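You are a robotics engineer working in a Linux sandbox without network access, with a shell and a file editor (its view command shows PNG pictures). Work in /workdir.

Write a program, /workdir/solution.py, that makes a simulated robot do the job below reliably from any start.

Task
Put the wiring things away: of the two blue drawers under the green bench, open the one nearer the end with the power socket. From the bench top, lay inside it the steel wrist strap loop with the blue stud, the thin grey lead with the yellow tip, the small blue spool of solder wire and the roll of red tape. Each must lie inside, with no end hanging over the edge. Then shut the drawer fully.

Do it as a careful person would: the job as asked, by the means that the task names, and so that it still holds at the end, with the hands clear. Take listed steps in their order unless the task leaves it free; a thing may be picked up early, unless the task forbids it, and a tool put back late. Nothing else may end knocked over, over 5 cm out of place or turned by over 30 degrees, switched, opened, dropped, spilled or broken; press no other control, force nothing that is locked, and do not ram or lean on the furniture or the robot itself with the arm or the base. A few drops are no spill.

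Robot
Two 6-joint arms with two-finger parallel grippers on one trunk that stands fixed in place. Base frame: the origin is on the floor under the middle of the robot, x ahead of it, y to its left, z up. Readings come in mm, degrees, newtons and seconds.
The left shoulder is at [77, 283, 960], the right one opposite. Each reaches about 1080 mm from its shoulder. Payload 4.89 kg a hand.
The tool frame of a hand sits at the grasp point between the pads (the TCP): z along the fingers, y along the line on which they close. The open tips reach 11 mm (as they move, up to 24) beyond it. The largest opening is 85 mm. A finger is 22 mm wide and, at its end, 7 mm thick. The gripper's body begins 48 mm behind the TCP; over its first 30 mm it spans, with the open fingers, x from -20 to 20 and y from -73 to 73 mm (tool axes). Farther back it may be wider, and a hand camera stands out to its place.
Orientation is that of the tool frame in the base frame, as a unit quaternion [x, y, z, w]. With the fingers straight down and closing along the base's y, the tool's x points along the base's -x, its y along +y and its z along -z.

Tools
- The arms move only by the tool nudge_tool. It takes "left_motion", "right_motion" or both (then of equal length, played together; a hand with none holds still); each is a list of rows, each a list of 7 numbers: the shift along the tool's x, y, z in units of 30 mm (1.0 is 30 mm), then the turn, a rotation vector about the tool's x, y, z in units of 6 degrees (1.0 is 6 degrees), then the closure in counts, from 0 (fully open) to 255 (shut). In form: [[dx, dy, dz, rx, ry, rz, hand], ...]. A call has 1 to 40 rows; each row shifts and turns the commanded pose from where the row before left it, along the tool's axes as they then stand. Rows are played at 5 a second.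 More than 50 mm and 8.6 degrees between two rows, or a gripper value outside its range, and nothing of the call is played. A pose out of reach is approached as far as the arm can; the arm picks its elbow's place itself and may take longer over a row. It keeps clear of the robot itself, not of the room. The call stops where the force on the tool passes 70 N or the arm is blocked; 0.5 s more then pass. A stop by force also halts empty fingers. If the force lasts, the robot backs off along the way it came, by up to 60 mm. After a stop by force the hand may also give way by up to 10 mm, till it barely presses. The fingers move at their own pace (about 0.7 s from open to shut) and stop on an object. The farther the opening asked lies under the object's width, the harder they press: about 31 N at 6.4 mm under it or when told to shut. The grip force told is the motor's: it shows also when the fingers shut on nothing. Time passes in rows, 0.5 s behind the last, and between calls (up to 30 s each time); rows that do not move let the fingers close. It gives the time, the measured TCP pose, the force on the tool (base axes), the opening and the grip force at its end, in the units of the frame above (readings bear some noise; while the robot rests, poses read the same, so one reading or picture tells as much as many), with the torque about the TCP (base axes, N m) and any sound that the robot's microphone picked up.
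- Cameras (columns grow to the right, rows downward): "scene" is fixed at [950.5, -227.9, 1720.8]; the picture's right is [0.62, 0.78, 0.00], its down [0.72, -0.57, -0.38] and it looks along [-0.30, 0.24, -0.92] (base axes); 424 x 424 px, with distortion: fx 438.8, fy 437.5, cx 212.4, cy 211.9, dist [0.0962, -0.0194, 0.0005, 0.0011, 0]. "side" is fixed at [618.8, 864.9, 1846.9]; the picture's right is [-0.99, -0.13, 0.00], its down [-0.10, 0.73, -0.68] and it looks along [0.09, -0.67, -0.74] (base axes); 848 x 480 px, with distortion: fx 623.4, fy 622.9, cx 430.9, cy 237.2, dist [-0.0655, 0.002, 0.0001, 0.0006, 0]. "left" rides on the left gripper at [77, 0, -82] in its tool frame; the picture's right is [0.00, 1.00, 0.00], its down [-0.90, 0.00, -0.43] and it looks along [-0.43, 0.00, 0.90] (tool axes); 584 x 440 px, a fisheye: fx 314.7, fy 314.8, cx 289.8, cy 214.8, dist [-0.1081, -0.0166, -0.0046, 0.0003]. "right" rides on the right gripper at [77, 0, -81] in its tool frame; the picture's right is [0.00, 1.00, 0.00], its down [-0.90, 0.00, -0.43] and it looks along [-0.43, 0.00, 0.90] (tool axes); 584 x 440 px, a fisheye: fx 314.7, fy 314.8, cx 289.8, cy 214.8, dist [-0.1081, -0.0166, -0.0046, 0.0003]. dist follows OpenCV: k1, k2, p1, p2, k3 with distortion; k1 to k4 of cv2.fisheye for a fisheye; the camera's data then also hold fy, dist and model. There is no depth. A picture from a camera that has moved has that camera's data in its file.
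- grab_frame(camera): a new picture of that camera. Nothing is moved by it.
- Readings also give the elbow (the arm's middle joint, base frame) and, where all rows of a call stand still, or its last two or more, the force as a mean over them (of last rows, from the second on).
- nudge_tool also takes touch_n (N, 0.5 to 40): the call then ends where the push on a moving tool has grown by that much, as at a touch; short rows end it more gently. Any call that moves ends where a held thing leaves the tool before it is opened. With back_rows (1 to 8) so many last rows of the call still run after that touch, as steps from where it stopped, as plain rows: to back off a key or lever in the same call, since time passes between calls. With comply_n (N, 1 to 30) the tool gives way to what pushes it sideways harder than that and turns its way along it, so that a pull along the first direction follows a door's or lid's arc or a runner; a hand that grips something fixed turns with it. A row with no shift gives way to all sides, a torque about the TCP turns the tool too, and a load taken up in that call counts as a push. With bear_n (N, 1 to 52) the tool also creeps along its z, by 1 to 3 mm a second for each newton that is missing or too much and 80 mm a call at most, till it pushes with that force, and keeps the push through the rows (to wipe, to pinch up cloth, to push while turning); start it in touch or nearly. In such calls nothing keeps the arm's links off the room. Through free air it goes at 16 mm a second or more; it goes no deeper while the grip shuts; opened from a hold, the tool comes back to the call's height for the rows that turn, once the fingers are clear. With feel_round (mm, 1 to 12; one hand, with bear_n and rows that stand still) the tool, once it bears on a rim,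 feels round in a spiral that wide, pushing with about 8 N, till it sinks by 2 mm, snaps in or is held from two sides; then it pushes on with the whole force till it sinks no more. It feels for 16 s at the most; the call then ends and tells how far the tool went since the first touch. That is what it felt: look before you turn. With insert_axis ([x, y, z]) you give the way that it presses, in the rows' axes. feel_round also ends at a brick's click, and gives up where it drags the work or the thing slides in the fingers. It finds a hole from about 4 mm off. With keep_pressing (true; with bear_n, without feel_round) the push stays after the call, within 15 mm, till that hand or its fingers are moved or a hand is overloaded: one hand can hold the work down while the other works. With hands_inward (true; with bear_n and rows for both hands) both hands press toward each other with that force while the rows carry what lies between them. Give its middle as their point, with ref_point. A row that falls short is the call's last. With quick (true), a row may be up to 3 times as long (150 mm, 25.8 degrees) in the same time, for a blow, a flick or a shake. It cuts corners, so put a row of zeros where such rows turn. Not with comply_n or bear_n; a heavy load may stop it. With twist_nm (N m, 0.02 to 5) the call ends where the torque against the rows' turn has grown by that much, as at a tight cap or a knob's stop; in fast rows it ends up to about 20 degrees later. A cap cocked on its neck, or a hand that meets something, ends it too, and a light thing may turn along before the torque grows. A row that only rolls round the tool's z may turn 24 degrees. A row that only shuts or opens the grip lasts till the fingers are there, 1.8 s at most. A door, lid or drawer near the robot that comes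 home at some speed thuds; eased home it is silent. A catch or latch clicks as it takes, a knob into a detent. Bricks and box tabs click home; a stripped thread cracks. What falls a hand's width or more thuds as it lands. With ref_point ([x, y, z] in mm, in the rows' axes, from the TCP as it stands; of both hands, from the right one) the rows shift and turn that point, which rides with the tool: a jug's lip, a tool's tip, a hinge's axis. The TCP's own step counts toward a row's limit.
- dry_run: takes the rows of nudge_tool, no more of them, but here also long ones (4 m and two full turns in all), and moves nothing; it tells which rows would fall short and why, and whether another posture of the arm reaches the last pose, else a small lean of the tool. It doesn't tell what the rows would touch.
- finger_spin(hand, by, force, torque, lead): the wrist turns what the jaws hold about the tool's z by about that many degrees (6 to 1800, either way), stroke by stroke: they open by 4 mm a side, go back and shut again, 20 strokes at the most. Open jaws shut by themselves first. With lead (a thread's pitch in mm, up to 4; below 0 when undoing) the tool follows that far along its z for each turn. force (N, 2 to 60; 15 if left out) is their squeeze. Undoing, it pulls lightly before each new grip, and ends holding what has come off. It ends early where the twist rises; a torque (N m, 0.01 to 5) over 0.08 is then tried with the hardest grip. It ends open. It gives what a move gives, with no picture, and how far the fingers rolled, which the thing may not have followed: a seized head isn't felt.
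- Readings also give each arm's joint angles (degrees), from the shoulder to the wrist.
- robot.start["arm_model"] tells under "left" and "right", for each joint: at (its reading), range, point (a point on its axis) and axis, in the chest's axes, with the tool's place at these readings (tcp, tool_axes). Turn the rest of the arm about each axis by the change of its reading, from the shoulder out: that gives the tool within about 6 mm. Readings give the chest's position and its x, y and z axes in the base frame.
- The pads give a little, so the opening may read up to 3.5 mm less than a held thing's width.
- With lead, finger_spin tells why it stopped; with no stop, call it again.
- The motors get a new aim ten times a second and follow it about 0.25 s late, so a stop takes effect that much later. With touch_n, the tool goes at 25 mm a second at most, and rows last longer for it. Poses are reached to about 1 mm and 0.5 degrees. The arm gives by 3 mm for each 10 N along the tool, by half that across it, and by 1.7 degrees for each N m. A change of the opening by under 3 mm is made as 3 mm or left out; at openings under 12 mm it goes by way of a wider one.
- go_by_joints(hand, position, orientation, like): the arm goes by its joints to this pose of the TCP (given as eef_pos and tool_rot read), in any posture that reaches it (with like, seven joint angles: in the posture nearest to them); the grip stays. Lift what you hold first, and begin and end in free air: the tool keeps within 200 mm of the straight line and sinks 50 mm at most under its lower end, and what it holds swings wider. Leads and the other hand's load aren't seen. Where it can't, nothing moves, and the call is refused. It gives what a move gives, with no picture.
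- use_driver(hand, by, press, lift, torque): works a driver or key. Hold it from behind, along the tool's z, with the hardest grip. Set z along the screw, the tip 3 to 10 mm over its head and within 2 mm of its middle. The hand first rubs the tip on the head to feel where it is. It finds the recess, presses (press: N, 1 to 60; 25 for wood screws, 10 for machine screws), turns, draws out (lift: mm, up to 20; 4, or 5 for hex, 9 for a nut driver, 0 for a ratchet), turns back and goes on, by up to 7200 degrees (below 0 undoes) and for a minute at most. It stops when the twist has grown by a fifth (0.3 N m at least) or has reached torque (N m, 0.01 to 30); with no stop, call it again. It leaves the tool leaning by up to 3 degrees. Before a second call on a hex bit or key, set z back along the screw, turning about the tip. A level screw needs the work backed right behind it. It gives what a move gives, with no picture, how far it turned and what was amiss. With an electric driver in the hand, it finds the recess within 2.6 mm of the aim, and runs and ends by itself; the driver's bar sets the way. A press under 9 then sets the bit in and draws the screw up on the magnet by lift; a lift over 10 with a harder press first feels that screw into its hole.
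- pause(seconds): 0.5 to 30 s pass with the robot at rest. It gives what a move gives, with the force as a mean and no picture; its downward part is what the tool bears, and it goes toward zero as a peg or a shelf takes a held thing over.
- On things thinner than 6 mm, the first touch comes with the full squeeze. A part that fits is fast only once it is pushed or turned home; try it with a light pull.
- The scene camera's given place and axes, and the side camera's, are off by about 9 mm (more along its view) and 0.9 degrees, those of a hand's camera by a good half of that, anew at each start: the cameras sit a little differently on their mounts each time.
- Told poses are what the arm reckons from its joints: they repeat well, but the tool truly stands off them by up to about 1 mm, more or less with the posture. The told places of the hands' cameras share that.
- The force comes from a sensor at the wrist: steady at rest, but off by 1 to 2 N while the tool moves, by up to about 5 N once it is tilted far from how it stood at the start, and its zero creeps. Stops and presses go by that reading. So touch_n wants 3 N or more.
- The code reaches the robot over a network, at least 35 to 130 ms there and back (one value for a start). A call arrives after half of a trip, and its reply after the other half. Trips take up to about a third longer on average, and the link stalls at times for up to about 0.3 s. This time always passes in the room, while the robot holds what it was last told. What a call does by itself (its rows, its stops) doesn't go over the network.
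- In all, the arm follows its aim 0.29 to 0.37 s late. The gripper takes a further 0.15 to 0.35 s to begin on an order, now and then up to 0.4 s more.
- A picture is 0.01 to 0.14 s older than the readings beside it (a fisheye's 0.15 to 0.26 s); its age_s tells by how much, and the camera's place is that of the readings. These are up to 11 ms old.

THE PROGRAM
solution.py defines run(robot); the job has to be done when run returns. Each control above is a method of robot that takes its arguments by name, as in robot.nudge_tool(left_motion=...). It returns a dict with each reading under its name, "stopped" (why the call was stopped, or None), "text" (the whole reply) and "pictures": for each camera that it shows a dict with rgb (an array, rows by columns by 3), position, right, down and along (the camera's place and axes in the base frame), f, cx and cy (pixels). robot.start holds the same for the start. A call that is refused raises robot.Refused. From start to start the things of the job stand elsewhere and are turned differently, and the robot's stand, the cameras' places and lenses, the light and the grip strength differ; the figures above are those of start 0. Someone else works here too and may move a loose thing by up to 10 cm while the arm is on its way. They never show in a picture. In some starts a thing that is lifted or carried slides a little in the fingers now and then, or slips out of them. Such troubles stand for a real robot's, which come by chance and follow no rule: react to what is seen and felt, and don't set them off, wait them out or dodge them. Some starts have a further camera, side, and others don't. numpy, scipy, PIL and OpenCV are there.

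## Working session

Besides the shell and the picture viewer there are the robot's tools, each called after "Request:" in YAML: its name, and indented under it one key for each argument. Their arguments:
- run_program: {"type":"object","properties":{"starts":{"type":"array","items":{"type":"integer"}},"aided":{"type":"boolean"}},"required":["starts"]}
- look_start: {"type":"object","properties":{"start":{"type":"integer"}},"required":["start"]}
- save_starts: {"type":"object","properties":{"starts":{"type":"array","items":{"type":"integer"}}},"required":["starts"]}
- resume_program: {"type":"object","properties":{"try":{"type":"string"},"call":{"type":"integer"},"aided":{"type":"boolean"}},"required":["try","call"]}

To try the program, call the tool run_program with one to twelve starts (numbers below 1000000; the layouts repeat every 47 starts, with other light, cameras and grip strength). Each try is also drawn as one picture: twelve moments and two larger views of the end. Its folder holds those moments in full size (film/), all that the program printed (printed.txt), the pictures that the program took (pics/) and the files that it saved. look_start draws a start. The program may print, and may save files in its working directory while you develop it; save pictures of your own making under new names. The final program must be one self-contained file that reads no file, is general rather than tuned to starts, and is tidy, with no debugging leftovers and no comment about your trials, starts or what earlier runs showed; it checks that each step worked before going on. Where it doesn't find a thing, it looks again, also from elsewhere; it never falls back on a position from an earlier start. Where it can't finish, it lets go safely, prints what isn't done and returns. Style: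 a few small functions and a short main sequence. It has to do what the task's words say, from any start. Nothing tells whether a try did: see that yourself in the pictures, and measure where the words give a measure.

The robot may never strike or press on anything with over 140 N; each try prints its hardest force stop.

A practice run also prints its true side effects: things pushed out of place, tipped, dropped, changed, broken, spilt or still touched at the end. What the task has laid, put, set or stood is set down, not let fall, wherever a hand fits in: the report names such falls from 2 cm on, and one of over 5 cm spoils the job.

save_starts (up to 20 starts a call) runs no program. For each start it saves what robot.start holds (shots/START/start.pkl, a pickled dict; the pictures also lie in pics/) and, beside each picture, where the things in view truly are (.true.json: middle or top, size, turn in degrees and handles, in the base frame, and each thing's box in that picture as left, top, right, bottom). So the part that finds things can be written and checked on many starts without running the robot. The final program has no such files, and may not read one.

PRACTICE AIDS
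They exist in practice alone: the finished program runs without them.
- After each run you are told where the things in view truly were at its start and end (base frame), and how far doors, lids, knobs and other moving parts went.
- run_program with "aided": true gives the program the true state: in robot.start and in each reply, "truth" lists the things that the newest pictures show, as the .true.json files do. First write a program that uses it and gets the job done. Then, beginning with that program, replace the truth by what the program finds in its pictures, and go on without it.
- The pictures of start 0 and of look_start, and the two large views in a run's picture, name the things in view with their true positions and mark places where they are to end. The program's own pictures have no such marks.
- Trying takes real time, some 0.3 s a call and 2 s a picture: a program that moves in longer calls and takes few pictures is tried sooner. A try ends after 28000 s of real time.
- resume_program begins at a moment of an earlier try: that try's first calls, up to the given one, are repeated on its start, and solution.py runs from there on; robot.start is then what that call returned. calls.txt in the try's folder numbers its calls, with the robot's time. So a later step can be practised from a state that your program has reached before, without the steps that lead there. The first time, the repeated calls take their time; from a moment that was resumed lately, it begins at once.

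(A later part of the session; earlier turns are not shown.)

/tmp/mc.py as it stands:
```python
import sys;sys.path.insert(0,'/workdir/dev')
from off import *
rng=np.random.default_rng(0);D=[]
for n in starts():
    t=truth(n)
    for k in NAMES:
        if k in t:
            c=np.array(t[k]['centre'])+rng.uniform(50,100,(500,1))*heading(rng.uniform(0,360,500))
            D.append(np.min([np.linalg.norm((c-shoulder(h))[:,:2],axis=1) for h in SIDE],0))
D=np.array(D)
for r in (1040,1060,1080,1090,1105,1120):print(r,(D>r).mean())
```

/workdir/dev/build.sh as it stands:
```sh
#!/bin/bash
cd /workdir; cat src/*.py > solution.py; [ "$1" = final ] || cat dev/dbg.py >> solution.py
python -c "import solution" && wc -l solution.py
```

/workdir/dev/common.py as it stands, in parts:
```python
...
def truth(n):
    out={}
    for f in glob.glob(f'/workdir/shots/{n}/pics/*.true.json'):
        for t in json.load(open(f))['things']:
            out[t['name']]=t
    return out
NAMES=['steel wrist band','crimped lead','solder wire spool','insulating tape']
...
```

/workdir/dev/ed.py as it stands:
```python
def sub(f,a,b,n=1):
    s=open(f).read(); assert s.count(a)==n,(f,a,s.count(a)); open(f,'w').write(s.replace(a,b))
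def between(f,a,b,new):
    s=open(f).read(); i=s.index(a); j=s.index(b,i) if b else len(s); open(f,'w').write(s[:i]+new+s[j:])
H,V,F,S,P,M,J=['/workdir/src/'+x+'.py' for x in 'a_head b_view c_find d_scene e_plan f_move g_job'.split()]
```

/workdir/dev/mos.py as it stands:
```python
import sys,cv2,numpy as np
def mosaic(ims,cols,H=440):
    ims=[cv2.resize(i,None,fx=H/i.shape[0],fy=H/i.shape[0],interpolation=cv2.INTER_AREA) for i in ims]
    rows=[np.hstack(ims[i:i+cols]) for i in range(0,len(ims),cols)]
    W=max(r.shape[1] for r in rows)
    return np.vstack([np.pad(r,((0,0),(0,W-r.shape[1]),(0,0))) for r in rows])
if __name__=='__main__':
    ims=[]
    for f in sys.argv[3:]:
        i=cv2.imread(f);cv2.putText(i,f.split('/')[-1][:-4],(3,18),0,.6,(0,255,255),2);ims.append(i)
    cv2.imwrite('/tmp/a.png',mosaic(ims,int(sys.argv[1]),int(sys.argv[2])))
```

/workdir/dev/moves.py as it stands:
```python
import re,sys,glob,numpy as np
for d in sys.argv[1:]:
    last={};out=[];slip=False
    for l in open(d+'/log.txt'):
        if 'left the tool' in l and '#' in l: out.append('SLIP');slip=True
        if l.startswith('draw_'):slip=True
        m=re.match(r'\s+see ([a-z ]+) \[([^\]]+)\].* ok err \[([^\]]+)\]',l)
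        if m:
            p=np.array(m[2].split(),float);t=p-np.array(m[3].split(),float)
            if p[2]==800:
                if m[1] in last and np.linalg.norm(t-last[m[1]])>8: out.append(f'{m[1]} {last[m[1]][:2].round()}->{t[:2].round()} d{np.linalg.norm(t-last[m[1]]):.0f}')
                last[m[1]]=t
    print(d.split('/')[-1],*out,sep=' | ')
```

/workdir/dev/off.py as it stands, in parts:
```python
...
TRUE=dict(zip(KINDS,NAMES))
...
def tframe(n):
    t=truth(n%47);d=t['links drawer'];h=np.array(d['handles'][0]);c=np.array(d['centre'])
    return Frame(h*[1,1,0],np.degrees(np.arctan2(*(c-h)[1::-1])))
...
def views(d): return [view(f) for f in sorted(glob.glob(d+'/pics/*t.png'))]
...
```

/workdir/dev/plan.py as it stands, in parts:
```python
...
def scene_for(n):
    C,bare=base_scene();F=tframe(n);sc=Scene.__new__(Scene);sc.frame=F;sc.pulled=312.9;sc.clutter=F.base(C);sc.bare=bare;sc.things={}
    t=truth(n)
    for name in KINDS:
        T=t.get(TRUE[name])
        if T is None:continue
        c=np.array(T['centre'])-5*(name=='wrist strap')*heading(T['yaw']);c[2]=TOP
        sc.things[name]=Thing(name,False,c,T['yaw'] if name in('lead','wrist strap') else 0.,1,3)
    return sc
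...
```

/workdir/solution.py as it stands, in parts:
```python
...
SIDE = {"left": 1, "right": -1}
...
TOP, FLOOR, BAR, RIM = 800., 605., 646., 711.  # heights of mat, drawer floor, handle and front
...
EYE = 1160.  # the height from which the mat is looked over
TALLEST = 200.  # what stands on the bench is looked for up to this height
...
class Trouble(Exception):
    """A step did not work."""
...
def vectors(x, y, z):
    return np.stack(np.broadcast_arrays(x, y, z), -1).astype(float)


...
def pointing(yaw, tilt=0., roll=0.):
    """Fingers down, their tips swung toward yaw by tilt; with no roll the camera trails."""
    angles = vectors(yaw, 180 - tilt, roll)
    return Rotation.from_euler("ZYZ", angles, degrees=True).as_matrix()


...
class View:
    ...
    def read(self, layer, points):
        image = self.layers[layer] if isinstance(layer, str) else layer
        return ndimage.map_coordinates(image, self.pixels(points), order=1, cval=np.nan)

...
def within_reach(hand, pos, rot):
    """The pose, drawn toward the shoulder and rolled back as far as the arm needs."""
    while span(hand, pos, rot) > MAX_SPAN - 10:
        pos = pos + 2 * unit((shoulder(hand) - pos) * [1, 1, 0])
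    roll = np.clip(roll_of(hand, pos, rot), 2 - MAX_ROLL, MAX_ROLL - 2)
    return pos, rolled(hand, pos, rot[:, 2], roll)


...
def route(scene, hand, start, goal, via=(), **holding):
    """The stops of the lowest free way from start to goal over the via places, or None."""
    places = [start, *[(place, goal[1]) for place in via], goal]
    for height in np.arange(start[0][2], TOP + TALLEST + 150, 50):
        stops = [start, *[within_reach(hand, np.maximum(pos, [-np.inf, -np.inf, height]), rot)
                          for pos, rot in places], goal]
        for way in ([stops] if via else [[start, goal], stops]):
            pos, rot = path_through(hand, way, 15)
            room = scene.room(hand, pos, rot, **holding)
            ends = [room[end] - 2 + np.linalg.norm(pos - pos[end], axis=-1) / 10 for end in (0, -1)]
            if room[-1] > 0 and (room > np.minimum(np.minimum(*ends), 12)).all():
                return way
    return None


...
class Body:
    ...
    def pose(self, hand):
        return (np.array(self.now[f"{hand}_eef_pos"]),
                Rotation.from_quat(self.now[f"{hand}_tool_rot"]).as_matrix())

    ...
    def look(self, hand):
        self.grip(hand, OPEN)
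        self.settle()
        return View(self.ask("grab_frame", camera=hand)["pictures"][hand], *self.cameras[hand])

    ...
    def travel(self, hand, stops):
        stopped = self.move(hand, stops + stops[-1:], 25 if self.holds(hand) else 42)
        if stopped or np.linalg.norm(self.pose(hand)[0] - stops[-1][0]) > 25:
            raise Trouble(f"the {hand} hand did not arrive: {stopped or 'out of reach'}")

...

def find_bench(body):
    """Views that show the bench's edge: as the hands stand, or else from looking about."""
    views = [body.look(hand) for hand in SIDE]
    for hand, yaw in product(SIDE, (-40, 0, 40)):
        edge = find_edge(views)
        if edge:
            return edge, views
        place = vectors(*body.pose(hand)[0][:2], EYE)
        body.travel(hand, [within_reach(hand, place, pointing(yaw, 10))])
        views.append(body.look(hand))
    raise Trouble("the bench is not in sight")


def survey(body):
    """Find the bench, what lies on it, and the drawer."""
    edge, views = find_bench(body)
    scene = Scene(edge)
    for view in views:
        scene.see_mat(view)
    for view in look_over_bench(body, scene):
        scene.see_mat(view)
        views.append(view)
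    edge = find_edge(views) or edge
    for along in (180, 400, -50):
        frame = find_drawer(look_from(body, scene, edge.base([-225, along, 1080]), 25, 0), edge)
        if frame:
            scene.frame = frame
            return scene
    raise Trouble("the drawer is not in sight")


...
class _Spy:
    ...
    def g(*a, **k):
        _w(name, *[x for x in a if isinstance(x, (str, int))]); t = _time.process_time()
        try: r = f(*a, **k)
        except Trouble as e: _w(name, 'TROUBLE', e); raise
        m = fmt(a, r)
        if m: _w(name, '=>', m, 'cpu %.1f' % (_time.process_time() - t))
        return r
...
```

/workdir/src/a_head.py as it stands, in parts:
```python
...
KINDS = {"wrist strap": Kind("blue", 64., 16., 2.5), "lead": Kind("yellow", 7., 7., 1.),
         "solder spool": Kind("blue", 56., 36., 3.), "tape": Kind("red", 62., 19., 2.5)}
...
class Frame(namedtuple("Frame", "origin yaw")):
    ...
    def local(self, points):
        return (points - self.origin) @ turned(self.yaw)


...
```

Request:
run_program:
  starts: [545,28,75,517,504,508,525,520,516,537,527,524]
  aided: true

```text
start 545: the program ran to its end; ended at 321 s after 188 calls; force stops 0; side effects: none; picture: runs/019_start545/film.png
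truly, at the start (base frame, mm): links drawer middle [956.0, -493.0, 633.0], slid to 0.0 (shut 0.0, open 363.0); steel wrist band middle [666.0, -653.0, 808.0], turned -36.0 degrees; crimped lead middle [840.0, -720.0, 804.0], turned -162.0 degrees; solder wire spool middle [902.0, -932.0, 818.0], turned 20.0 degrees; insulating tape middle [706.0, -557.0, 809.0], turned -169.0 degrees
truly, at the end (base frame, mm): links drawer middle [956.0, -493.0, 633.0], slid to -0.0 (shut 0.0, open 363.0); steel wrist band middle [952.0, -354.0, 613.0], turned -45.0 degrees; crimped lead middle [897.0, -544.0, 609.0], turned -83.0 degrees; solder wire spool middle [1052.0, -392.0, 623.0], turned 127.0 degrees; insulating tape middle [1070.0, -459.0, 616.0], turned 157.0 degrees
truly, parts that move: links drawer slides from 0 (shut) to 363 (open) mm: 0 at the start, 0 to 339.4 on the way, -0 at the end; heat gun switch slides from 0 (shut) to 14 (open) mm: 0 at the start, 0 to 0 on the way, 0 at the end; continuity tester power switch turns from 0 (shut) to 90 (open) degrees: 0 at the start, 0 to 0 on the way, 0 at the end; continuity tester lid turns from 0 (shut) to 85 (open) degrees: -0 at the start, -0 to -0 on the way, -0 at the end; continuity tester start button slides from 0 (shut) to 4 (open) mm: -0 at the start, -0 to -0 on the way, -0 at the end
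A try to put away the wrist strap failed: the right hand did not arrive: stopped in row 11 (right hand): the held thing left the tool; the commanded pose is now the measured one
All four lie in the shut drawer.

start 28: the program ran to its end; ended at 307 s after 174 calls; force stops 0; side effects: none; picture: runs/019_start28/film.png
truly, at the start (base frame, mm): links drawer middle [956.0, -493.0, 633.0], slid to 0.0 (shut 0.0, open 363.0); steel wrist band middle [666.0, -653.0, 808.0], turned -36.0 degrees; crimped lead middle [840.0, -720.0, 804.0], turned -162.0 degrees; solder wire spool middle [902.0, -932.0, 818.0], turned 20.0 degrees; insulating tape middle [706.0, -557.0, 809.0], turned -169.0 degrees
truly, at the end (base frame, mm): links drawer middle [956.0, -493.0, 633.0], slid to -0.0 (shut 0.0, open 363.0); steel wrist band middle [948.0, -345.0, 613.0], turned 103.0 degrees; crimped lead middle [900.0, -563.0, 609.0], turned 97.0 degrees; solder wire spool middle [1056.0, -387.0, 623.0], turned 102.0 degrees; insulating tape middle [850.0, -591.0, 614.0], turned -78.0 degrees
truly, parts that move: links drawer slides from 0 (shut) to 363 (open) mm: 0 at the start, 0 to 338.2 on the way, -0 at the end; heat gun switch slides from 0 (shut) to 14 (open) mm: 0 at the start, 0 to 0 on the way, 0 at the end; continuity tester power switch turns from 0 (shut) to 90 (open) degrees: 0 at the start, 0 to 0 on the way, 0 at the end; continuity tester lid turns from 0 (shut) to 85 (open) degrees: -0 at the start, -0 to -0 on the way, -0 at the end; continuity tester start button slides from 0 (shut) to 4 (open) mm: -0 at the start, -0 to -0 on the way, -0 at the end
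All four lie in the shut drawer.

start 75: the program ran to its end; ended at 325 s after 172 calls; force stops 0; side effects: none; picture: runs/019_start75/film.png
truly, at the start (base frame, mm): links drawer middle [956.0, -493.0, 633.0], slid to 0.0 (shut 0.0, open 363.0); steel wrist band middle [666.0, -653.0, 808.0], turned -36.0 degrees; crimped lead middle [840.0, -720.0, 804.0], turned -162.0 degrees; solder wire spool middle [902.0, -932.0, 818.0], turned 20.0 degrees; insulating tape middle [706.0, -557.0, 809.0], turned -169.0 degrees
truly, at the end (base frame, mm): links drawer middle [956.0, -493.0, 633.0], slid to -0.0 (shut 0.0, open 363.0); steel wrist band middle [1054.0, -403.0, 613.0], turned -108.0 degrees; crimped lead middle [907.0, -624.0, 609.0], turned 96.0 degrees; solder wire spool middle [790.0, -543.0, 623.0], turned -98.0 degrees; insulating tape middle [960.0, -351.0, 614.0], turned -33.0 degrees
truly, parts that move: links drawer slides from 0 (shut) to 363 (open) mm: 0 at the start, 0 to 338.2 on the way, -0 at the end; heat gun switch slides from 0 (shut) to 14 (open) mm: 0 at the start, 0 to 0 on the way, 0 at the end; continuity tester power switch turns from 0 (shut) to 90 (open) degrees: 0 at the start, 0 to 0 on the way, 0 at the end; continuity tester lid turns from 0 (shut) to 85 (open) degrees: -0 at the start, -0 to -0 on the way, -0 at the end; continuity tester start button slides from 0 (shut) to 4 (open) mm: -0 at the start, -0 to -0 on the way, -0 at the end
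All four lie in the shut drawer.

start 517: the program ran to its end; ended at 343 s after 176 calls; force stops 0; side effects: none; picture: runs/019_start517/film.png
truly, at the start (base frame, mm): links drawer middle [896.0, 203.0, 633.0], slid to 0.0 (shut 0.0, open 363.0); steel wrist band middle [981.0, -9.0, 808.0], turned -44.0 degrees; crimped lead middle [870.0, -201.0, 804.0], turned -87.0 degrees; solder wire spool middle [819.0, -215.0, 818.0], turned 14.0 degrees; insulating tape middle [781.0, 158.0, 809.0], turned 105.0 degrees; battery link middle [792.0, 551.0, 809.0], turned -91.0 degrees; battery link middle [827.0, 544.0, 809.0], turned -87.0 degrees
truly, at the end (base frame, mm): links drawer middle [896.0, 203.0, 633.0], slid to -0.0 (shut 0.0, open 363.0); steel wrist band middle [912.0, 347.0, 613.0], turned 48.0 degrees; crimped lead middle [898.0, 115.0, 609.0], turned 135.0 degrees; solder wire spool middle [809.0, 305.0, 623.0], turned 159.0 degrees; insulating tape middle [820.0, 68.0, 614.0], turned 125.0 degrees
truly, parts that move: links drawer slides from 0 (shut) to 363 (open) mm: 0 at the start, 0 to 339.7 on the way, -0 at the end; heat gun switch slides from 0 (shut) to 14 (open) mm: 0 at the start, 0 to 0 on the way, 0 at the end; continuity tester power switch turns from 0 (shut) to 90 (open) degrees: 0 at the start, 0 to 0 on the way, 0 at the end; continuity tester lid turns from 0 (shut) to 85 (open) degrees: -0 at the start, -0 to -0 on the way, -0 at the end; continuity tester start button slides from 0 (shut) to 4 (open) mm: -0 at the start, -0 to -0 on the way, -0 at the end
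All four lie in the shut drawer.

start 504: the program ran to its end; ended at 372 s after 187 calls; force stops 0; side effects: none; picture: runs/019_start504/film.png
truly, at the start (base frame, mm): links drawer middle [873.0, 202.0, 633.0], slid to 0.0 (shut 0.0, open 363.0); steel wrist band middle [1036.0, -14.0, 808.0], turned -63.0 degrees; crimped lead middle [829.0, -57.0, 804.0], turned -72.0 degrees; solder wire spool middle [1045.0, 81.0, 818.0], turned -90.0 degrees; insulating tape middle [773.0, 350.0, 809.0], turned -33.0 degrees; battery link middle [770.0, 551.0, 809.0], turned -92.0 degrees; battery link middle [805.0, 544.0, 809.0], turned -87.0 degrees; links tray middle [822.0, 552.0, 820.0], turned -90.0 degrees; battery link middle [840.0, 545.0, 809.0], turned -88.0 degrees; battery link middle [875.0, 551.0, 809.0], turned -91.0 degrees; heat gun switch middle [969.0, 310.0, 977.0], slid to 0.0 (shut 0.0, open 14.0)
truly, at the end (base frame, mm): links drawer middle [873.0, 202.0, 633.0], slid to -0.0 (shut 0.0, open 363.0); steel wrist band middle [968.0, 59.0, 613.0], turned -153.0 degrees; crimped lead middle [816.0, 102.0, 609.0], turned 75.0 degrees; solder wire spool middle [753.0, 338.0, 623.0], turned 65.0 degrees; insulating tape middle [892.0, 340.0, 614.0], turned -22.0 degrees
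truly, parts that move: links drawer slides from 0 (shut) to 363 (open) mm: 0 at the start, 0 to 338.6 on the way, -0 at the end; heat gun switch slides from 0 (shut) to 14 (open) mm: 0 at the start, 0 to 0 on the way, 0 at the end; continuity tester power switch turns from 0 (shut) to 90 (open) degrees: 0 at the start, 0 to 0 on the way, 0 at the end; continuity tester lid turns from 0 (shut) to 85 (open) degrees: -0 at the start, -0 to -0 on the way, -0 at the end; continuity tester start button slides from 0 (shut) to 4 (open) mm: -0 at the start, -0 to -0 on the way, -0 at the end
A try to put away the solder spool failed: the fingers do not hold it
All four lie in the shut drawer.

start 508: the program ran to its end; ended at 374 s after 189 calls; force stops 0; side effects: none; picture: runs/019_start508/film.png
truly, at the start (base frame, mm): links drawer middle [795.0, -442.0, 633.0], slid to 0.0 (shut 0.0, open 363.0); steel wrist band middle [672.0, -715.0, 808.0], turned -97.0 degrees; crimped lead middle [721.0, -556.0, 804.0], turned 178.0 degrees; solder wire spool middle [945.0, -673.0, 818.0], turned -130.0 degrees; insulating tape middle [646.0, -390.0, 809.0], turned 45.0 degrees; loose-sleeved battery link middle [542.0, -882.0, 805.0], turned -130.0 degrees; loose-sleeved battery link middle [596.0, -927.0, 805.0], turned -130.0 degrees
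truly, at the end (base frame, mm): links drawer middle [795.0, -442.0, 633.0], slid to 0.0 (shut 0.0, open 363.0); steel wrist band middle [800.0, -300.0, 613.0], turned -93.0 degrees; crimped lead middle [713.0, -452.0, 609.0], turned 50.0 degrees; solder wire spool middle [892.0, -349.0, 623.0], turned 127.0 degrees; insulating tape middle [728.0, -521.0, 614.0], turned 0.0 degrees; loose-sleeved battery link middle [542.0, -882.0, 805.0], turned -130.0 degrees; hardener cup middle [376.0, -1017.0, 847.0], turned -100.0 degrees
truly, parts that move: links drawer slides from 0 (shut) to 363 (open) mm: 0 at the start, 0 to 338.7 on the way, 0 at the end; heat gun switch slides from 0 (shut) to 14 (open) mm: 0 at the start, 0 to 0 on the way, 0 at the end; continuity tester power switch turns from 0 (shut) to 90 (open) degrees: 0 at the start, 0 to 0 on the way, 0 at the end; continuity tester lid turns from 0 (shut) to 85 (open) degrees: -0 at the start, -0 to -0 on the way, -0 at the end; continuity tester start button slides from 0 (shut) to 4 (open) mm: -0 at the start, -0 to -0 on the way, -0 at the end
A try to put away the wrist strap failed: the fingers do not hold it
All four lie in the shut drawer.

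start 525: the program ran to its end; ended at 356 s after 186 calls; force stops 0; side effects: none; picture: runs/019_start525/film.png
truly, at the start (base frame, mm): links drawer middle [915.0, 190.0, 633.0], slid to 0.0 (shut 0.0, open 363.0); steel wrist band middle [988.0, -76.0, 808.0], turned 92.0 degrees; crimped lead middle [891.0, -159.0, 804.0], turned 122.0 degrees; solder wire spool middle [807.0, -7.0, 818.0], turned 153.0 degrees; insulating tape middle [794.0, 129.0, 809.0], turned 1.0 degrees; battery link middle [813.0, 540.0, 809.0], turned -92.0 degrees; battery link middle [848.0, 532.0, 809.0], turned -87.0 degrees
truly, at the end (base frame, mm): links drawer middle [915.0, 190.0, 633.0], slid to -0.0 (shut 0.0, open 363.0); steel wrist band middle [1012.0, 50.0, 613.0], turned -9.0 degrees; crimped lead middle [859.0, 89.0, 609.0], turned 75.0 degrees; solder wire spool middle [914.0, 94.0, 623.0], turned 93.0 degrees; insulating tape middle [940.0, 325.0, 614.0], turned -164.0 degrees
truly, parts that move: links drawer slides from 0 (shut) to 363 (open) mm: 0 at the start, 0 to 337.3 on the way, -0 at the end; heat gun switch slides from 0 (shut) to 14 (open) mm: 0 at the start, 0 to 0 on the way, 0 at the end; continuity tester power switch turns from 0 (shut) to 90 (open) degrees: 0 at the start, 0 to 0 on the way, 0 at the end; continuity tester lid turns from 0 (shut) to 85 (open) degrees: -0 at the start, -0 to -0 on the way, -0 at the end; continuity tester start button slides from 0 (shut) to 4 (open) mm: -0 at the start, -0 to -0 on the way, -0 at the end
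A try to put away the lead failed: the fingers do not hold it
All four lie in the shut drawer.

start 520: the program ran to its end; ended at 346 s after 172 calls; force stops 0; side effects: none; picture: runs/019_start520/film.png
truly, at the start (base frame, mm): links drawer middle [827.0, 88.0, 633.0], slid to 0.0 (shut 0.0, open 363.0); steel wrist band middle [1056.0, -91.0, 808.0], turned -5.0 degrees; crimped lead middle [751.0, -385.0, 804.0], turned -55.0 degrees; solder wire spool middle [961.0, -97.0, 818.0], turned -131.0 degrees; insulating tape middle [682.0, -10.0, 809.0], turned 107.0 degrees; heat gun switch middle [916.0, 203.0, 977.0], slid to 0.0 (shut 0.0, open 14.0); loose-sleeved battery link middle [956.0, -403.0, 805.0], turned -86.0 degrees; battery link middle [700.0, 429.0, 809.0], turned -88.0 degrees; heat gun middle [944.0, 141.0, 885.0], turned -66.0 degrees
truly, at the end (base frame, mm): links drawer middle [827.0, 88.0, 633.0], slid to 0.0 (shut 0.0, open 363.0); steel wrist band middle [714.0, 218.0, 613.0], turned 121.0 degrees; crimped lead middle [826.0, 8.0, 609.0], turned -41.0 degrees; solder wire spool middle [837.0, 227.0, 623.0], turned -17.0 degrees; insulating tape middle [759.0, -58.0, 614.0], turned 111.0 degrees
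truly, parts that move: links drawer slides from 0 (shut) to 363 (open) mm: 0 at the start, 0 to 337.7 on the way, 0 at the end; heat gun switch slides from 0 (shut) to 14 (open) mm: 0 at the start, 0 to 0 on the way, 0 at the end; continuity tester power switch turns from 0 (shut) to 90 (open) degrees: 0 at the start, 0 to 0 on the way, 0 at the end; continuity tester lid turns from 0 (shut) to 85 (open) degrees: -0 at the start, -0 to -0 on the way, -0 at the end; continuity tester start button slides from 0 (shut) to 4 (open) mm: -0 at the start, -0 to -0 on the way, -0 at the end
All four lie in the shut drawer.

start 516: the program ran to its end; ended at 356 s after 172 calls; force stops 0; side effects: none; picture: runs/019_start516/film.png
truly, at the start (base frame, mm): links drawer middle [854.0, 78.0, 633.0], slid to 0.0 (shut 0.0, open 363.0); steel wrist band middle [1061.0, -67.0, 808.0], turned 74.0 degrees; crimped lead middle [817.0, -50.0, 804.0], turned 127.0 degrees; solder wire spool middle [941.0, -211.0, 818.0], turned -39.0 degrees; insulating tape middle [818.0, 255.0, 809.0], turned -84.0 degrees; battery link middle [753.0, 427.0, 809.0], turned -92.0 degrees; battery link middle [788.0, 420.0, 809.0], turned -87.0 degrees; links tray middle [805.0, 428.0, 820.0], turned -90.0 degrees; battery link middle [823.0, 421.0, 809.0], turned -88.0 degrees; heat gun switch middle [951.0, 185.0, 977.0], slid to 0.0 (shut 0.0, open 14.0)
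truly, at the end (base frame, mm): links drawer middle [854.0, 78.0, 633.0], slid to 0.0 (shut 0.0, open 363.0); steel wrist band middle [955.0, -67.0, 613.0], turned -28.0 degrees; crimped lead middle [867.0, 194.0, 609.0], turned -45.0 degrees; solder wire spool middle [816.0, 14.0, 623.0], turned 111.0 degrees; insulating tape middle [762.0, 186.0, 614.0], turned -38.0 degrees
truly, parts that move: links drawer slides from 0 (shut) to 363 (open) mm: 0 at the start, 0 to 340.7 on the way, 0 at the end; heat gun switch slides from 0 (shut) to 14 (open) mm: 0 at the start, 0 to 0 on the way, 0 at the end; continuity tester power switch turns from 0 (shut) to 90 (open) degrees: 0 at the start, 0 to 0 on the way, 0 at the end; continuity tester lid turns from 0 (shut) to 85 (open) degrees: -0 at the start, -0 to -0 on the way, -0 at the end; continuity tester start button slides from 0 (shut) to 4 (open) mm: -0 at the start, -0 to -0 on the way, -0 at the end
All four lie in the shut drawer.

start 537: the program ran to its end; ended at 353 s after 175 calls; force stops 0; side effects: none; picture: runs/019_start537/film.png
truly, at the start (base frame, mm): links drawer middle [842.0, 238.0, 633.0], slid to 0.0 (shut 0.0, open 363.0); steel wrist band middle [1028.0, 0.0, 808.0], turned -127.0 degrees; crimped lead middle [779.0, -261.0, 804.0], turned 55.0 degrees; solder wire spool middle [858.0, 29.0, 818.0], turned 151.0 degrees; insulating tape middle [971.0, 112.0, 809.0], turned -117.0 degrees; heat gun switch middle [935.0, 349.0, 977.0], slid to 0.0 (shut 0.0, open 14.0); heat gun middle [961.0, 286.0, 885.0], turned -68.0 degrees; battery link middle [727.0, 583.0, 809.0], turned -90.0 degrees
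truly, at the end (base frame, mm): links drawer middle [842.0, 238.0, 633.0], slid to 0.0 (shut 0.0, open 363.0); steel wrist band middle [941.0, 99.0, 613.0], turned 127.0 degrees; crimped lead middle [836.0, 158.0, 609.0], turned 138.0 degrees; solder wire spool middle [884.0, 340.0, 623.0], turned -138.0 degrees; insulating tape middle [768.0, 88.0, 614.0], turned 96.0 degrees
truly, parts that move: links drawer slides from 0 (shut) to 363 (open) mm: 0 at the start, 0 to 339.4 on the way, 0 at the end; heat gun switch slides from 0 (shut) to 14 (open) mm: 0 at the start, 0 to 0 on the way, 0 at the end; continuity tester power switch turns from 0 (shut) to 90 (open) degrees: 0 at the start, 0 to 0 on the way, 0 at the end; continuity tester lid turns from 0 (shut) to 85 (open) degrees: -0 at the start, -0 to -0 on the way, -0 at the end; continuity tester start button slides from 0 (shut) to 4 (open) mm: -0 at the start, -0 to -0 on the way, -0 at the end
All four lie in the shut drawer.

start 527: the program ran to its end; ended at 371 s after 191 calls; force stops 0; side effects: none; picture: runs/019_start527/film.png
truly, at the start (base frame, mm): links drawer middle [864.0, 63.0, 633.0], slid to 0.0 (shut 0.0, open 363.0); steel wrist band middle [726.0, 144.0, 808.0], turned 84.0 degrees; links drawer compartment top [908.0, 61.0, 605.0], turned -92.0 degrees; crimped lead middle [966.0, -296.0, 804.0], turned 26.0 degrees; solder wire spool middle [1069.0, -131.0, 818.0], turned -143.0 degrees; insulating tape middle [762.0, -73.0, 809.0], turned 72.0 degrees; loose-sleeved battery link middle [934.0, -441.0, 805.0], turned -92.0 degrees; battery link middle [778.0, 416.0, 809.0], turned -94.0 degrees
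truly, at the end (base frame, mm): links drawer middle [864.0, 63.0, 633.0], slid to 0.0 (shut 0.0, open 363.0); steel wrist band middle [779.0, 182.0, 613.0], turned -59.0 degrees; links drawer compartment top [908.0, 61.0, 605.0], turned -92.0 degrees; crimped lead middle [942.0, 150.0, 609.0], turned -18.0 degrees; solder wire spool middle [947.0, -74.0, 623.0], turned 138.0 degrees; insulating tape middle [824.0, -35.0, 614.0], turned -71.0 degrees
truly, parts that move: links drawer slides from 0 (shut) to 363 (open) mm: 0 at the start, 0 to 337.4 on the way, 0 at the end; heat gun switch slides from 0 (shut) to 14 (open) mm: 0 at the start, 0 to 0 on the way, 0 at the end; continuity tester power switch turns from 0 (shut) to 90 (open) degrees: 0 at the start, 0 to 0 on the way, 0 at the end; continuity tester lid turns from 0 (shut) to 85 (open) degrees: -0 at the start, -0 to -0 on the way, -0 at the end; continuity tester start button slides from 0 (shut) to 4 (open) mm: -0 at the start, -0 to -0 on the way, -0 at the end
A try to put away the lead failed: the fingers do not hold it
All four lie in the shut drawer.

start 524: the program ran to its end; ended at 343 s after 175 calls; force stops 0; side effects: none; picture: runs/019_start524/film.png
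truly, at the start (base frame, mm): links drawer middle [897.0, 242.0, 633.0], slid to 0.0 (shut 0.0, open 363.0); steel wrist band middle [744.0, 246.0, 808.0], turned 164.0 degrees; crimped lead middle [840.0, 79.0, 804.0], turned 74.0 degrees; solder wire spool middle [949.0, -118.0, 818.0], turned -130.0 degrees; insulating tape middle [944.0, 124.0, 809.0], turned 23.0 degrees; heat gun switch middle [984.0, 358.0, 977.0], slid to 0.0 (shut 0.0, open 14.0); battery link middle [764.0, 580.0, 809.0], turned -87.0 degrees; battery link middle [799.0, 577.0, 809.0], turned -82.0 degrees; links tray middle [815.0, 586.0, 820.0], turned -85.0 degrees; battery link middle [834.0, 581.0, 809.0], turned -83.0 degrees; heat gun middle [1013.0, 296.0, 885.0], turned -65.0 degrees; battery link middle [868.0, 590.0, 809.0], turned -86.0 degrees
truly, at the end (base frame, mm): links drawer middle [897.0, 242.0, 633.0], slid to 0.0 (shut 0.0, open 363.0); steel wrist band middle [797.0, 347.0, 613.0], turned -45.0 degrees; crimped lead middle [905.0, 156.0, 609.0], turned 141.0 degrees; solder wire spool middle [904.0, 380.0, 623.0], turned -49.0 degrees; insulating tape middle [825.0, 98.0, 614.0], turned -81.0 degrees
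truly, parts that move: links drawer slides from 0 (shut) to 363 (open) mm: 0 at the start, 0 to 337.1 on the way, 0 at the end; heat gun switch slides from 0 (shut) to 14 (open) mm: 0 at the start, 0 to 0 on the way, 0 at the end; continuity tester power switch turns from 0 (shut) to 90 (open) degrees: 0 at the start, 0 to 0 on the way, 0 at the end; continuity tester lid turns from 0 (shut) to 85 (open) degrees: -0 at the start, -0 to -0 on the way, -0 at the end; continuity tester start button slides from 0 (shut) to 4 (open) mm: -0 at the start, -0 to -0 on the way, -0 at the end
All four lie in the shut drawer.
```

```bash
cd /workdir && python dev/moves.py runs/019* | grep '|'; for n in 504 508 525 527; do echo == $n; grep -B4 "pick_up TROUBLE" runs/019_start$n/log.txt | grep '#' | cut -c1-150; done; echo; grep -h -o "heard.*" runs/019*/log.txt | sed -E 's/[0-9.]+//g' | sort | uniq -c; grep -c "touch_n': 6}.*stopped" runs/019*/log.txt | tr '\n' ' '; grep "touch_n': 6}.*stopped" runs/019*/log.txt | cut -c1-170
```

```text
019_start504 | solder spool [1045.   81.]->[1053.   14.] d67
019_start508 | wrist strap [ 673. -710.]->[ 600. -751.] d84
019_start517 | solder spool [ 819. -215.]->[ 797. -189.] d34
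019_start525 | SLIP
019_start527 | lead [ 966. -296.]->[1003. -215.] d89
019_start545 | SLIP | wrist strap [ 662. -650.]->[ 715. -589.] d82
== 504
  #118 t237 l 2 rows g0  [992.3  80.4 870. ] F [ 0.  -0.4 -0.7] w 85.2 
  #119 t240 l 15 rows g0 {'touch_n': 6} [1018.6   79.8  849. ] F [ 0.   0.5 -0.8] w 85.2 stopped in row 10 (left hand): the force on the tool changed 
  #120 t241 l 3 rows g0  [992.4  81.  868.4] F [ 0.4  0.  -1. ] w 85.2 
== 508
  #77 t153 r 15 rows g0 {'touch_n': 6} [ 672.2 -710.4  820.4] F [ 0.7 -0.8  0.3] w 85.3 
  #78 t155 r 1 rows g255  [ 672.1 -710.4  823.4] F [-0.4 -0.9  7.8] w 0.0 
  #79 t157 r 1 rows g0  [ 672.3 -710.5  822.7] F [ 0.7 -1.2  0.2] w 85.3 
  #80 t158 r 4 rows g0  [ 672.1 -710.1  862.7] F [ 0.6 -0.7  0.3] w 85.3 
== 525
  #97 t181 r 2 rows g171  [ 892.1 -159.1  889.7] F [0.1 0.1 0.1] w 28.0 
  #98 t184 r 14 rows g171 {'touch_n': 6} [ 892.5 -158.9  824.8] F [0.2 0.2 0.2] w 28.0 
  #99 t186 r 1 rows g255  [ 892.5 -158.9  824.9] F [0.1 0.2 0.2] w 7.2 
  #100 t188 r 4 rows g255  [ 891.7 -159.4  869.8] F [0.2 0.3 0. ] w 0.0 stopped in row 4 (right hand): the held thing left the tool; the commanded pos
== 527
  #98 t189 r 14 rows g171 {'touch_n': 6} [ 966.2 -296.7  826.2] F [ 0.8  0.2 -0.4] w 28.1 
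  #99 t191 r 1 rows g255  [ 966.2 -296.7  826.1] F [ 0.9  0.3 -0.3] w 0.0 
  #100 t192 r 1 rows g171  [ 966.2 -296.7  826.1] F [ 0.9  0.5 -0.2] w 28.1 
  #101 t194 r 4 rows g171  [ 958.5 -299.6  871.6] F [ 1.2  0.3 -0.7] w 28.1 

runs/019_start28/log.txt:0 runs/019_start504/log.txt:1 runs/019_start508/log.txt:0 runs/019_start516/log.txt:0 runs/019_start517/log.txt:0 runs/019_start520/log.txt:0 runs/019_start524/log.txt:0 runs/019_start525/log.txt:0 runs/019_start527/log.txt:0 runs/019_start537/log.txt:0 runs/019_start545/log.txt:0 runs/019_start75/log.txt:0 runs/019_start504/log.txt:  #119 t240 l 15 rows g0 {'touch_n': 6} [1018.6   79.8  849. ] F [ 0.   0.5 -0.8] w 85.2 stopped in row 10 (left hand): the force on the tool ch
```

```bash
cd /workdir/dev && cat mc.py; python - <<'E'
from off import *
R=np.array([[*tframe(n).local(np.zeros(3))[:2],tframe(n).yaw] for n in range(47)]);print(R[R[:,2]<-20]);print(R[R[:,2]>-20].min(0),R[R[:,2]>-20].max(0))
D=sorted(round(min(np.linalg.norm((np.array(truth(n)[TRUE[k]]['centre'])-[77,283*s,0])[:2]) for s in(1,-1))) for n in range(47) for k in KINDS);print(D[-14:])
D=sorted(round(np.linalg.norm(np.array(truth(n)[a]['centre'])-truth(n)[b]['centre'])) for n in range(47) for a in NAMES for b in NAMES if a<b);print(D[:10])
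E
```

```text
from plan import *
def real_scene(d):
    n=int(d.split('start')[1]);f=f'/tmp/rs_{n}.pkl'
    if not os.path.exists(f):
        sc=Scene(tframe(n))
        for v in views(d)[:14]: sc.see_mat(v)
        pickle.dump(sc.clutter,open(f,'wb'))
    sc=scene_for(n);sc.clutter=pickle.load(open(f,'rb'));return n,sc
if __name__=='__main__':
  rng=np.random.default_rng(1);tot={}
  for d in sys.argv[1:]:
    n,sc=real_scene(d);low=cKDTree(sc.clutter[sc.clutter[:,2]<840][:,:2])
    for name,th in list(sc.things.items()):
        k=0
        for _ in range(200):
            t=th._replace(foot=th.foot+rng.uniform(30,100)*heading(rng.uniform(0,360)),yaw=th.yaw+rng.uniform(-30,30))
            O=t.outline()
            oth=np.vstack([o.outline() for m,o in sc.things.items() if m!=name])
            cl=min(low.query(O[:,:2])[0].min(),cKDTree(oth[:,:2]).query(O[:,:2])[0].min()-4)-4
            if cl<8 or sc.frame.local(O)[:,0].min()<45:continue
            res='none'
            for step in (10,2.5):
                t0=time.time();G=grasps(sc,t,parked(),step)
                g=next((g for g in G[:40] if g.use!='lift' or any(set_downs(sc,t,g))),None)
                if g:res=f'{step} {g.use}';break
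            tot[res]=tot.get(res,0)+1
            if not res.startswith('10'):print(n,name,t.foot,'R%.0f cl%.0f'%(min(np.linalg.norm((t.foot-shoulder(h))[:2]) for h in SIDE),cl),res,len(G),'%.0fs'%(time.time()-t0),flush=True)
            k+=1
            if k==5:break
  print(tot)
[[-627.6 -104.8  -50. ]
 [-840.1 -213.8  -38.7]
 [-678.8 -176.4  -40.3]
 [-699.3 -154.1  -42. ]]
[-710.2 -347.5   -6.7] [-568.4  -25.8    7. ]
[987, 988, 989, 992, 992, 996, 997, 998, 998, 1004, 1007, 1008, 1012, 1050]
[55, 68, 73, 96, 96, 101, 102, 104, 107, 108]
```

```bash
cd /workdir/dev && sed -i 's/t=truth(n)$/t=truth(n%47)/' plan.py && (timeout 560 python mc.py ../runs/019_start{545,504,508,520,516,527} ../runs/018_start{542,558} > /tmp/m1.txt 2>&1 & timeout 560 python mc.py ../runs/018_start{500,506,512,541,505,535} ../runs/019_start{537,524} > /tmp/m2.txt 2>&1; wait); cat /tmp/m1.txt /tmp/m2.txt
```

```text
504 solder spool [1127.6   47.5  800. ] R1131 cl24 none 0 0s
{'10 lift': 158, 'none': 1, '10 drag': 1}
541 lead [1094.7  -58.9  800. ] R1096 cl60 2.5 rake 19 0s
541 lead [1101.4  -74.   800. ] R1097 cl39 2.5 rake 8 0s
541 lead [1113.9  -50.   800. ] R1117 cl22 none 0 0s
541 lead [1092.2  -56.1  800. ] R1094 cl54 2.5 rake 28 0s
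{'10 lift': 155, '10 drag': 1, '2.5 rake': 3, 'none': 1}
```

```bash
cd /workdir && dev/build.sh && cat >> solution.py <<'E'
_g0 = grasps; _dragged = set()
def grasps(scene, thing, poses, step):
    G = _g0(scene, thing, poses, step)
    return G if thing.name in _dragged else sorted(G, key=lambda g: g.use != 'drag')
_d0 = draw_nearer; _l0 = locate; _cur = [None]
def locate(body, scene, name): _cur[0] = name; return _l0(body, scene, name)
def draw_nearer(body, grasp): _dragged.add(_cur[0]); _d0(body, grasp)
_e0 = find_edge
def find_edge(views): return _e0(views[2:]) if len(views) > 6 else None
E
```

```text
1019 solution.py
```

Request:
run_program:
  starts: [500,545,541]
  aided: true

```text
start 500: the program ran to its end; ended at 125 s after 95 calls; force stops 0; side effects: none; picture: runs/020_start500/film.png
truly, at the start (base frame, mm): links drawer middle [876.0, 91.0, 633.0], slid to 0.0 (shut 0.0, open 363.0); steel wrist band middle [1052.0, -127.0, 808.0], turned -92.0 degrees; crimped lead middle [845.0, -143.0, 804.0], turned 10.0 degrees; solder wire spool middle [1042.0, -233.0, 818.0], turned -28.0 degrees; insulating tape middle [718.0, 19.0, 809.0], turned 13.0 degrees
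truly, at the end (base frame, mm): links drawer middle [876.0, 91.0, 633.0], slid to 0.0 (shut 0.0, open 363.0); steel wrist band middle [1052.0, -127.0, 808.0], turned -92.0 degrees; crimped lead middle [845.0, -143.0, 804.0], turned 10.0 degrees; solder wire spool middle [1042.0, -233.0, 818.0], turned -28.0 degrees; insulating tape middle [718.0, 19.0, 809.0], turned 13.0 degrees
truly, parts that move: links drawer slides from 0 (shut) to 363 (open) mm: 0 at the start, 0 to 0 on the way, 0 at the end
A try to find the drawer failed: no free way within reach
A try to find the drawer failed: no free way within reach
A try to find the drawer failed: no free way within reach
A try to find the drawer failed: no free way within reach
A try to find the drawer failed: no free way within reach
Not done: the drawer was not found, and nothing is put away.

start 545: the program ran to its end; ended at 114 s after 95 calls; force stops 0; side effects: none; picture: runs/020_start545/film.png
truly, at the start (base frame, mm): links drawer middle [956.0, -493.0, 633.0], slid to 0.0 (shut 0.0, open 363.0); steel wrist band middle [666.0, -653.0, 808.0], turned -36.0 degrees; crimped lead middle [840.0, -720.0, 804.0], turned -162.0 degrees; solder wire spool middle [902.0, -932.0, 818.0], turned 20.0 degrees; insulating tape middle [706.0, -557.0, 809.0], turned -169.0 degrees
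truly, at the end (base frame, mm): links drawer middle [956.0, -493.0, 633.0], slid to 0.0 (shut 0.0, open 363.0); steel wrist band middle [666.0, -653.0, 808.0], turned -36.0 degrees; crimped lead middle [840.0, -720.0, 804.0], turned -162.0 degrees; solder wire spool middle [902.0, -932.0, 818.0], turned 20.0 degrees; insulating tape middle [706.0, -557.0, 809.0], turned -169.0 degrees
truly, parts that move: links drawer slides from 0 (shut) to 363 (open) mm: 0 at the start, 0 to 0 on the way, 0 at the end
A try to find the drawer failed: no free way within reach
A try to find the drawer failed: no free way within reach
A try to find the drawer failed: no free way within reach
A try to find the drawer failed: no free way within reach
A try to find the drawer failed: no free way within reach
Not done: the drawer was not found, and nothing is put away.

start 541: the program ran to its end; ended at 116 s after 95 calls; force stops 0; side effects: none; picture: runs/020_start541/film.png
truly, at the start (base frame, mm): links drawer middle [893.0, 216.0, 633.0], slid to 0.0 (shut 0.0, open 363.0); steel wrist band middle [957.0, -94.0, 808.0], turned -146.0 degrees; crimped lead middle [1062.0, -70.0, 804.0], turned -74.0 degrees; solder wire spool middle [768.0, -68.0, 818.0], turned 76.0 degrees; insulating tape middle [817.0, 243.0, 809.0], turned 133.0 degrees; heat gun switch middle [982.0, 331.0, 977.0], slid to 0.0 (shut 0.0, open 14.0); battery link middle [766.0, 557.0, 809.0], turned -88.0 degrees
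truly, at the end (base frame, mm): links drawer middle [893.0, 216.0, 633.0], slid to 0.0 (shut 0.0, open 363.0); steel wrist band middle [957.0, -94.0, 808.0], turned -146.0 degrees; crimped lead middle [1062.0, -70.0, 804.0], turned -74.0 degrees; solder wire spool middle [768.0, -68.0, 818.0], turned 76.0 degrees; insulating tape middle [817.0, 243.0, 809.0], turned 133.0 degrees; heat gun switch middle [982.0, 331.0, 977.0], slid to 0.0 (shut 0.0, open 14.0)
truly, parts that move: links drawer slides from 0 (shut) to 363 (open) mm: 0 at the start, 0 to 0 on the way, 0 at the end; heat gun switch slides from 0 (shut) to 14 (open) mm: 0 at the start, 0 to 0 on the way, 0 at the end
A try to find the drawer failed: no free way within reach
A try to find the drawer failed: no free way within reach
A try to find the drawer failed: no free way within reach
A try to find the drawer failed: no free way within reach
A try to find the drawer failed: no free way within reach
Not done: the drawer was not found, and nothing is put away.
```

```bash
cd /workdir && tail -9 solution.py > dev/force.py && cd dev && python - <<'E'
from ed import *
sub(P, "    for height in np.arange(start[0][2], TOP + TALLEST + 150, 50):\n", "    for height in (start[0][2], *np.arange(start[0][2] + 50, TOP + TALLEST + 150, 50)):\n")
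import glob
f=[f for f in (M,J) if 'def find_bench' in open(f).read()][0]
between(f, "def find_bench(", "def survey(", '''def find_bench(body):
    """The bench's edge and the views that show it: as the hands stand, or from looking about."""
    views, about = [body.look(hand) for hand in SIDE], list(product(SIDE, (-40, 0, 40)))
    while not (edge := find_edge(views)):
        if not about:
            raise Trouble("the bench is not in sight")
        hand, yaw = about.pop()
        place = vectors(*body.pose(hand)[0][:2], EYE)
        body.travel(hand, [within_reach(hand, place, pointing(yaw, 10))])
        views.append(body.look(hand))
    return edge, views


''')
E
cd ..; dev/build.sh; cat dev/force.py >> solution.py; head -1 dev/force.py
```

```text
1019 solution.py
_g0 = grasps; _dragged = set()
```

Request:
run_program:
  starts: [500,545,541]
  aided: true

```text
start 500: the program ran to its end; ended at 378 s after 203 calls; force stops 0; side effects: none; picture: runs/021_start500/film.png
truly, at the start (base frame, mm): links drawer middle [876.0, 91.0, 633.0], slid to 0.0 (shut 0.0, open 363.0); steel wrist band middle [1052.0, -127.0, 808.0], turned -92.0 degrees; crimped lead middle [845.0, -143.0, 804.0], turned 10.0 degrees; solder wire spool middle [1042.0, -233.0, 818.0], turned -28.0 degrees; insulating tape middle [718.0, 19.0, 809.0], turned 13.0 degrees
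truly, at the end (base frame, mm): links drawer middle [876.0, 91.0, 633.0], slid to -0.0 (shut 0.0, open 363.0); steel wrist band middle [911.0, 222.0, 613.0], turned -26.0 degrees; crimped lead middle [809.0, 0.0, 609.0], turned -112.0 degrees; solder wire spool middle [951.0, -48.0, 623.0], turned -94.0 degrees; insulating tape middle [869.0, -10.0, 614.0], turned 162.0 degrees; mixing stick middle [659.0, -740.0, 803.0], turned -92.0 degrees
truly, parts that move: links drawer slides from 0 (shut) to 363 (open) mm: 0 at the start, 0 to 337 on the way, -0 at the end; heat gun switch slides from 0 (shut) to 14 (open) mm: 0 at the start, 0 to 0 on the way, 0 at the end; continuity tester power switch turns from 0 (shut) to 90 (open) degrees: 0 at the start, 0 to 0 on the way, -0 at the end; continuity tester lid turns from 0 (shut) to 85 (open) degrees: -0 at the start, -0 to -0 on the way, -0 at the end; continuity tester start button slides from 0 (shut) to 4 (open) mm: -0 at the start, -0 to -0 on the way, -0 at the end
All four lie in the shut drawer.

start 545: the program ran to its end; ended at 321 s after 187 calls; force stops 0; side effects: none; picture: runs/021_start545/film.png
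truly, at the start (base frame, mm): links drawer middle [956.0, -493.0, 633.0], slid to 0.0 (shut 0.0, open 363.0); steel wrist band middle [666.0, -653.0, 808.0], turned -36.0 degrees; crimped lead middle [840.0, -720.0, 804.0], turned -162.0 degrees; solder wire spool middle [902.0, -932.0, 818.0], turned 20.0 degrees; insulating tape middle [706.0, -557.0, 809.0], turned -169.0 degrees
truly, at the end (base frame, mm): links drawer middle [956.0, -493.0, 633.0], slid to -0.0 (shut 0.0, open 363.0); steel wrist band middle [883.0, -536.0, 613.0], turned -61.0 degrees; crimped lead middle [1043.0, -438.0, 609.0], turned -98.0 degrees; solder wire spool middle [944.0, -359.0, 623.0], turned 127.0 degrees; insulating tape middle [874.0, -616.0, 614.0], turned -83.0 degrees
truly, parts that move: links drawer slides from 0 (shut) to 363 (open) mm: 0 at the start, 0 to 339.1 on the way, -0 at the end; heat gun switch slides from 0 (shut) to 14 (open) mm: 0 at the start, 0 to 0 on the way, 0 at the end; continuity tester power switch turns from 0 (shut) to 90 (open) degrees: 0 at the start, 0 to 0 on the way, 0 at the end; continuity tester lid turns from 0 (shut) to 85 (open) degrees: -0 at the start, -0 to -0 on the way, -0 at the end; continuity tester start button slides from 0 (shut) to 4 (open) mm: -0 at the start, -0 to -0 on the way, -0 at the end
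All four lie in the shut drawer.

start 541: the program ran to its end; ended at 521 s after 265 calls; force stops 0; side effects: none; picture: runs/021_start541/film.png
truly, at the start (base frame, mm): links drawer middle [893.0, 216.0, 633.0], slid to 0.0 (shut 0.0, open 363.0); steel wrist band middle [957.0, -94.0, 808.0], turned -146.0 degrees; crimped lead middle [1062.0, -70.0, 804.0], turned -74.0 degrees; solder wire spool middle [768.0, -68.0, 818.0], turned 76.0 degrees; insulating tape middle [817.0, 243.0, 809.0], turned 133.0 degrees; heat gun switch middle [982.0, 331.0, 977.0], slid to 0.0 (shut 0.0, open 14.0); battery link middle [766.0, 557.0, 809.0], turned -88.0 degrees
truly, at the end (base frame, mm): links drawer middle [893.0, 216.0, 633.0], slid to 0.0 (shut 0.0, open 363.0); steel wrist band middle [796.0, 321.0, 613.0], turned 149.0 degrees; crimped lead middle [968.0, 313.0, 609.0], turned -11.0 degrees; solder wire spool middle [869.0, 143.0, 623.0], turned -114.0 degrees; insulating tape middle [916.0, 75.0, 614.0], turned -102.0 degrees
truly, parts that move: links drawer slides from 0 (shut) to 363 (open) mm: 0 at the start, 0 to 337.6 on the way, 0 at the end; heat gun switch slides from 0 (shut) to 14 (open) mm: 0 at the start, 0 to 0 on the way, 0 at the end; continuity tester power switch turns from 0 (shut) to 90 (open) degrees: 0 at the start, 0 to 0 on the way, 0 at the end; continuity tester lid turns from 0 (shut) to 85 (open) degrees: -0 at the start, -0 to -0 on the way, -0 at the end; continuity tester start button slides from 0 (shut) to 4 (open) mm: -0 at the start, -0 to -0 on the way, -0 at the end
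A try to put away the lead failed: the right hand did not arrive: stopped in row 27 (right hand): the held thing left the tool; the commanded pose is now the measured one
A try to put away the solder spool failed: the left hand did not arrive: stopped in row 19 (left hand): the held thing left the tool; the commanded pose is now the measured one
All four lie in the shut drawer.
```

```bash
cd /workdir && python dev/moves.py runs/021*; grep -h "draw_nearer =>" runs/021*/log.txt; dev/build.sh final; awk 'length>100{print FILENAME": "FNR": "length}' src/*.py; grep -n -E "truth|open\(|_log|dbg|debug|start [0-9]" solution.py; grep -n "#" solution.py | grep -v -- "-----" | cut -c1-120
```

```text
021_start500 | wrist strap [1052. -122.]->[ 993. -123.] d59
021_start541 | wrist strap [961. -91.]->[902. -80.] d60 | lead [1062.  -70.]->[1028.  -87.] d38 | SLIP | SLIP | solder spool [768. -68.]->[753. 113.] d182 | tape [817. 243.]->[765. 213.] d60
021_start545
draw_nearer => drag tilt 30 yaw 361 [1042.6 -125.6  823.7] cpu 0.0
draw_nearer => drag tilt 30 yaw 349 [949.1 -89.5 823.7] cpu 0.0
draw_nearer => rake tilt 45 yaw 396 [1060.4  -71.7  816.6] cpu 0.0
draw_nearer => drag tilt 20 yaw 30 [809.7 237.8 823.8] cpu 0.0
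965 solution.py
19:MIN_SPAN, MAX_SPAN = 220., 815.  # from shoulder to wrist
21:CAMERA = np.array([77., 0., -82.])  # in the tool frame
22:TRUNK = (-300, -570, 700), (210, 570, 815)  # corners of a box round the robot's table
23:LET_GO = 12.  # how much wider than a thing the fingers open to leave it
24:HOVER = 90.  # how far back along the fingers a hand waits before it goes in
25:PULL = 60.  # how far a thing at the end of the reach is drawn nearer
27:# The make of the bench and its drawer, in the bench frame.
28:TOP, FLOOR, BAR, RIM = 800., 605., 646., 711.  # heights of mat, drawer floor, handle and front
29:EDGE, MAT_EDGE, FACE, INSIDE = 25., 33.5, 35., 52.  # depths of edges and of the front's two faces
31:EYE = 1160.  # the height from which the mat is looked over
32:TALLEST = 200.  # what stands on the bench is looked for up to this height
37:Kind = namedtuple("Kind", "colour width height gap")  # gap: from the mat up to the gripping pads
40:STUD, TIP = 37., 53.  # from the middle of the strap to its stud, and of the lead to its yellow tip
41:SURE = .65  # how well a thing has to show to be believed on one sighting
42:GRAIN = 4.  # radius of the balls that stand for things
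43:Grasp = namedtuple("Grasp", "hand poses yaw opening use")  # use: "lift", "drag" or "rake"
360:    mark, clear, turn = marks.get(thing.name, face)  # a coloured spot, its bound, the yaw's step
539:    rake = (thing.name == "lead") & (skew > 40) & (tilt > 10)  # leaning jaws would ride over it
814:            push(np.clip(goal - scene.pulled, -15, 15), 5)  # takes the strain off the fingers
```

```bash
cd /workdir && dev/build.sh && cat >> solution.py <<'E'
_go0 = go; _k = [0]
def go(body, scene, options, via=(), **holding):
    if len(via): _k[0] += 1
    if len(via) and _k[0] == 1: raise Trouble("forced over the bench")
    r = _go0(body, scene, options, via, **holding)
    if len(via) and _k[0] in (3, 5): raise Trouble("forced over the drawer")
    return r
E
```

```text
1019 solution.py
```

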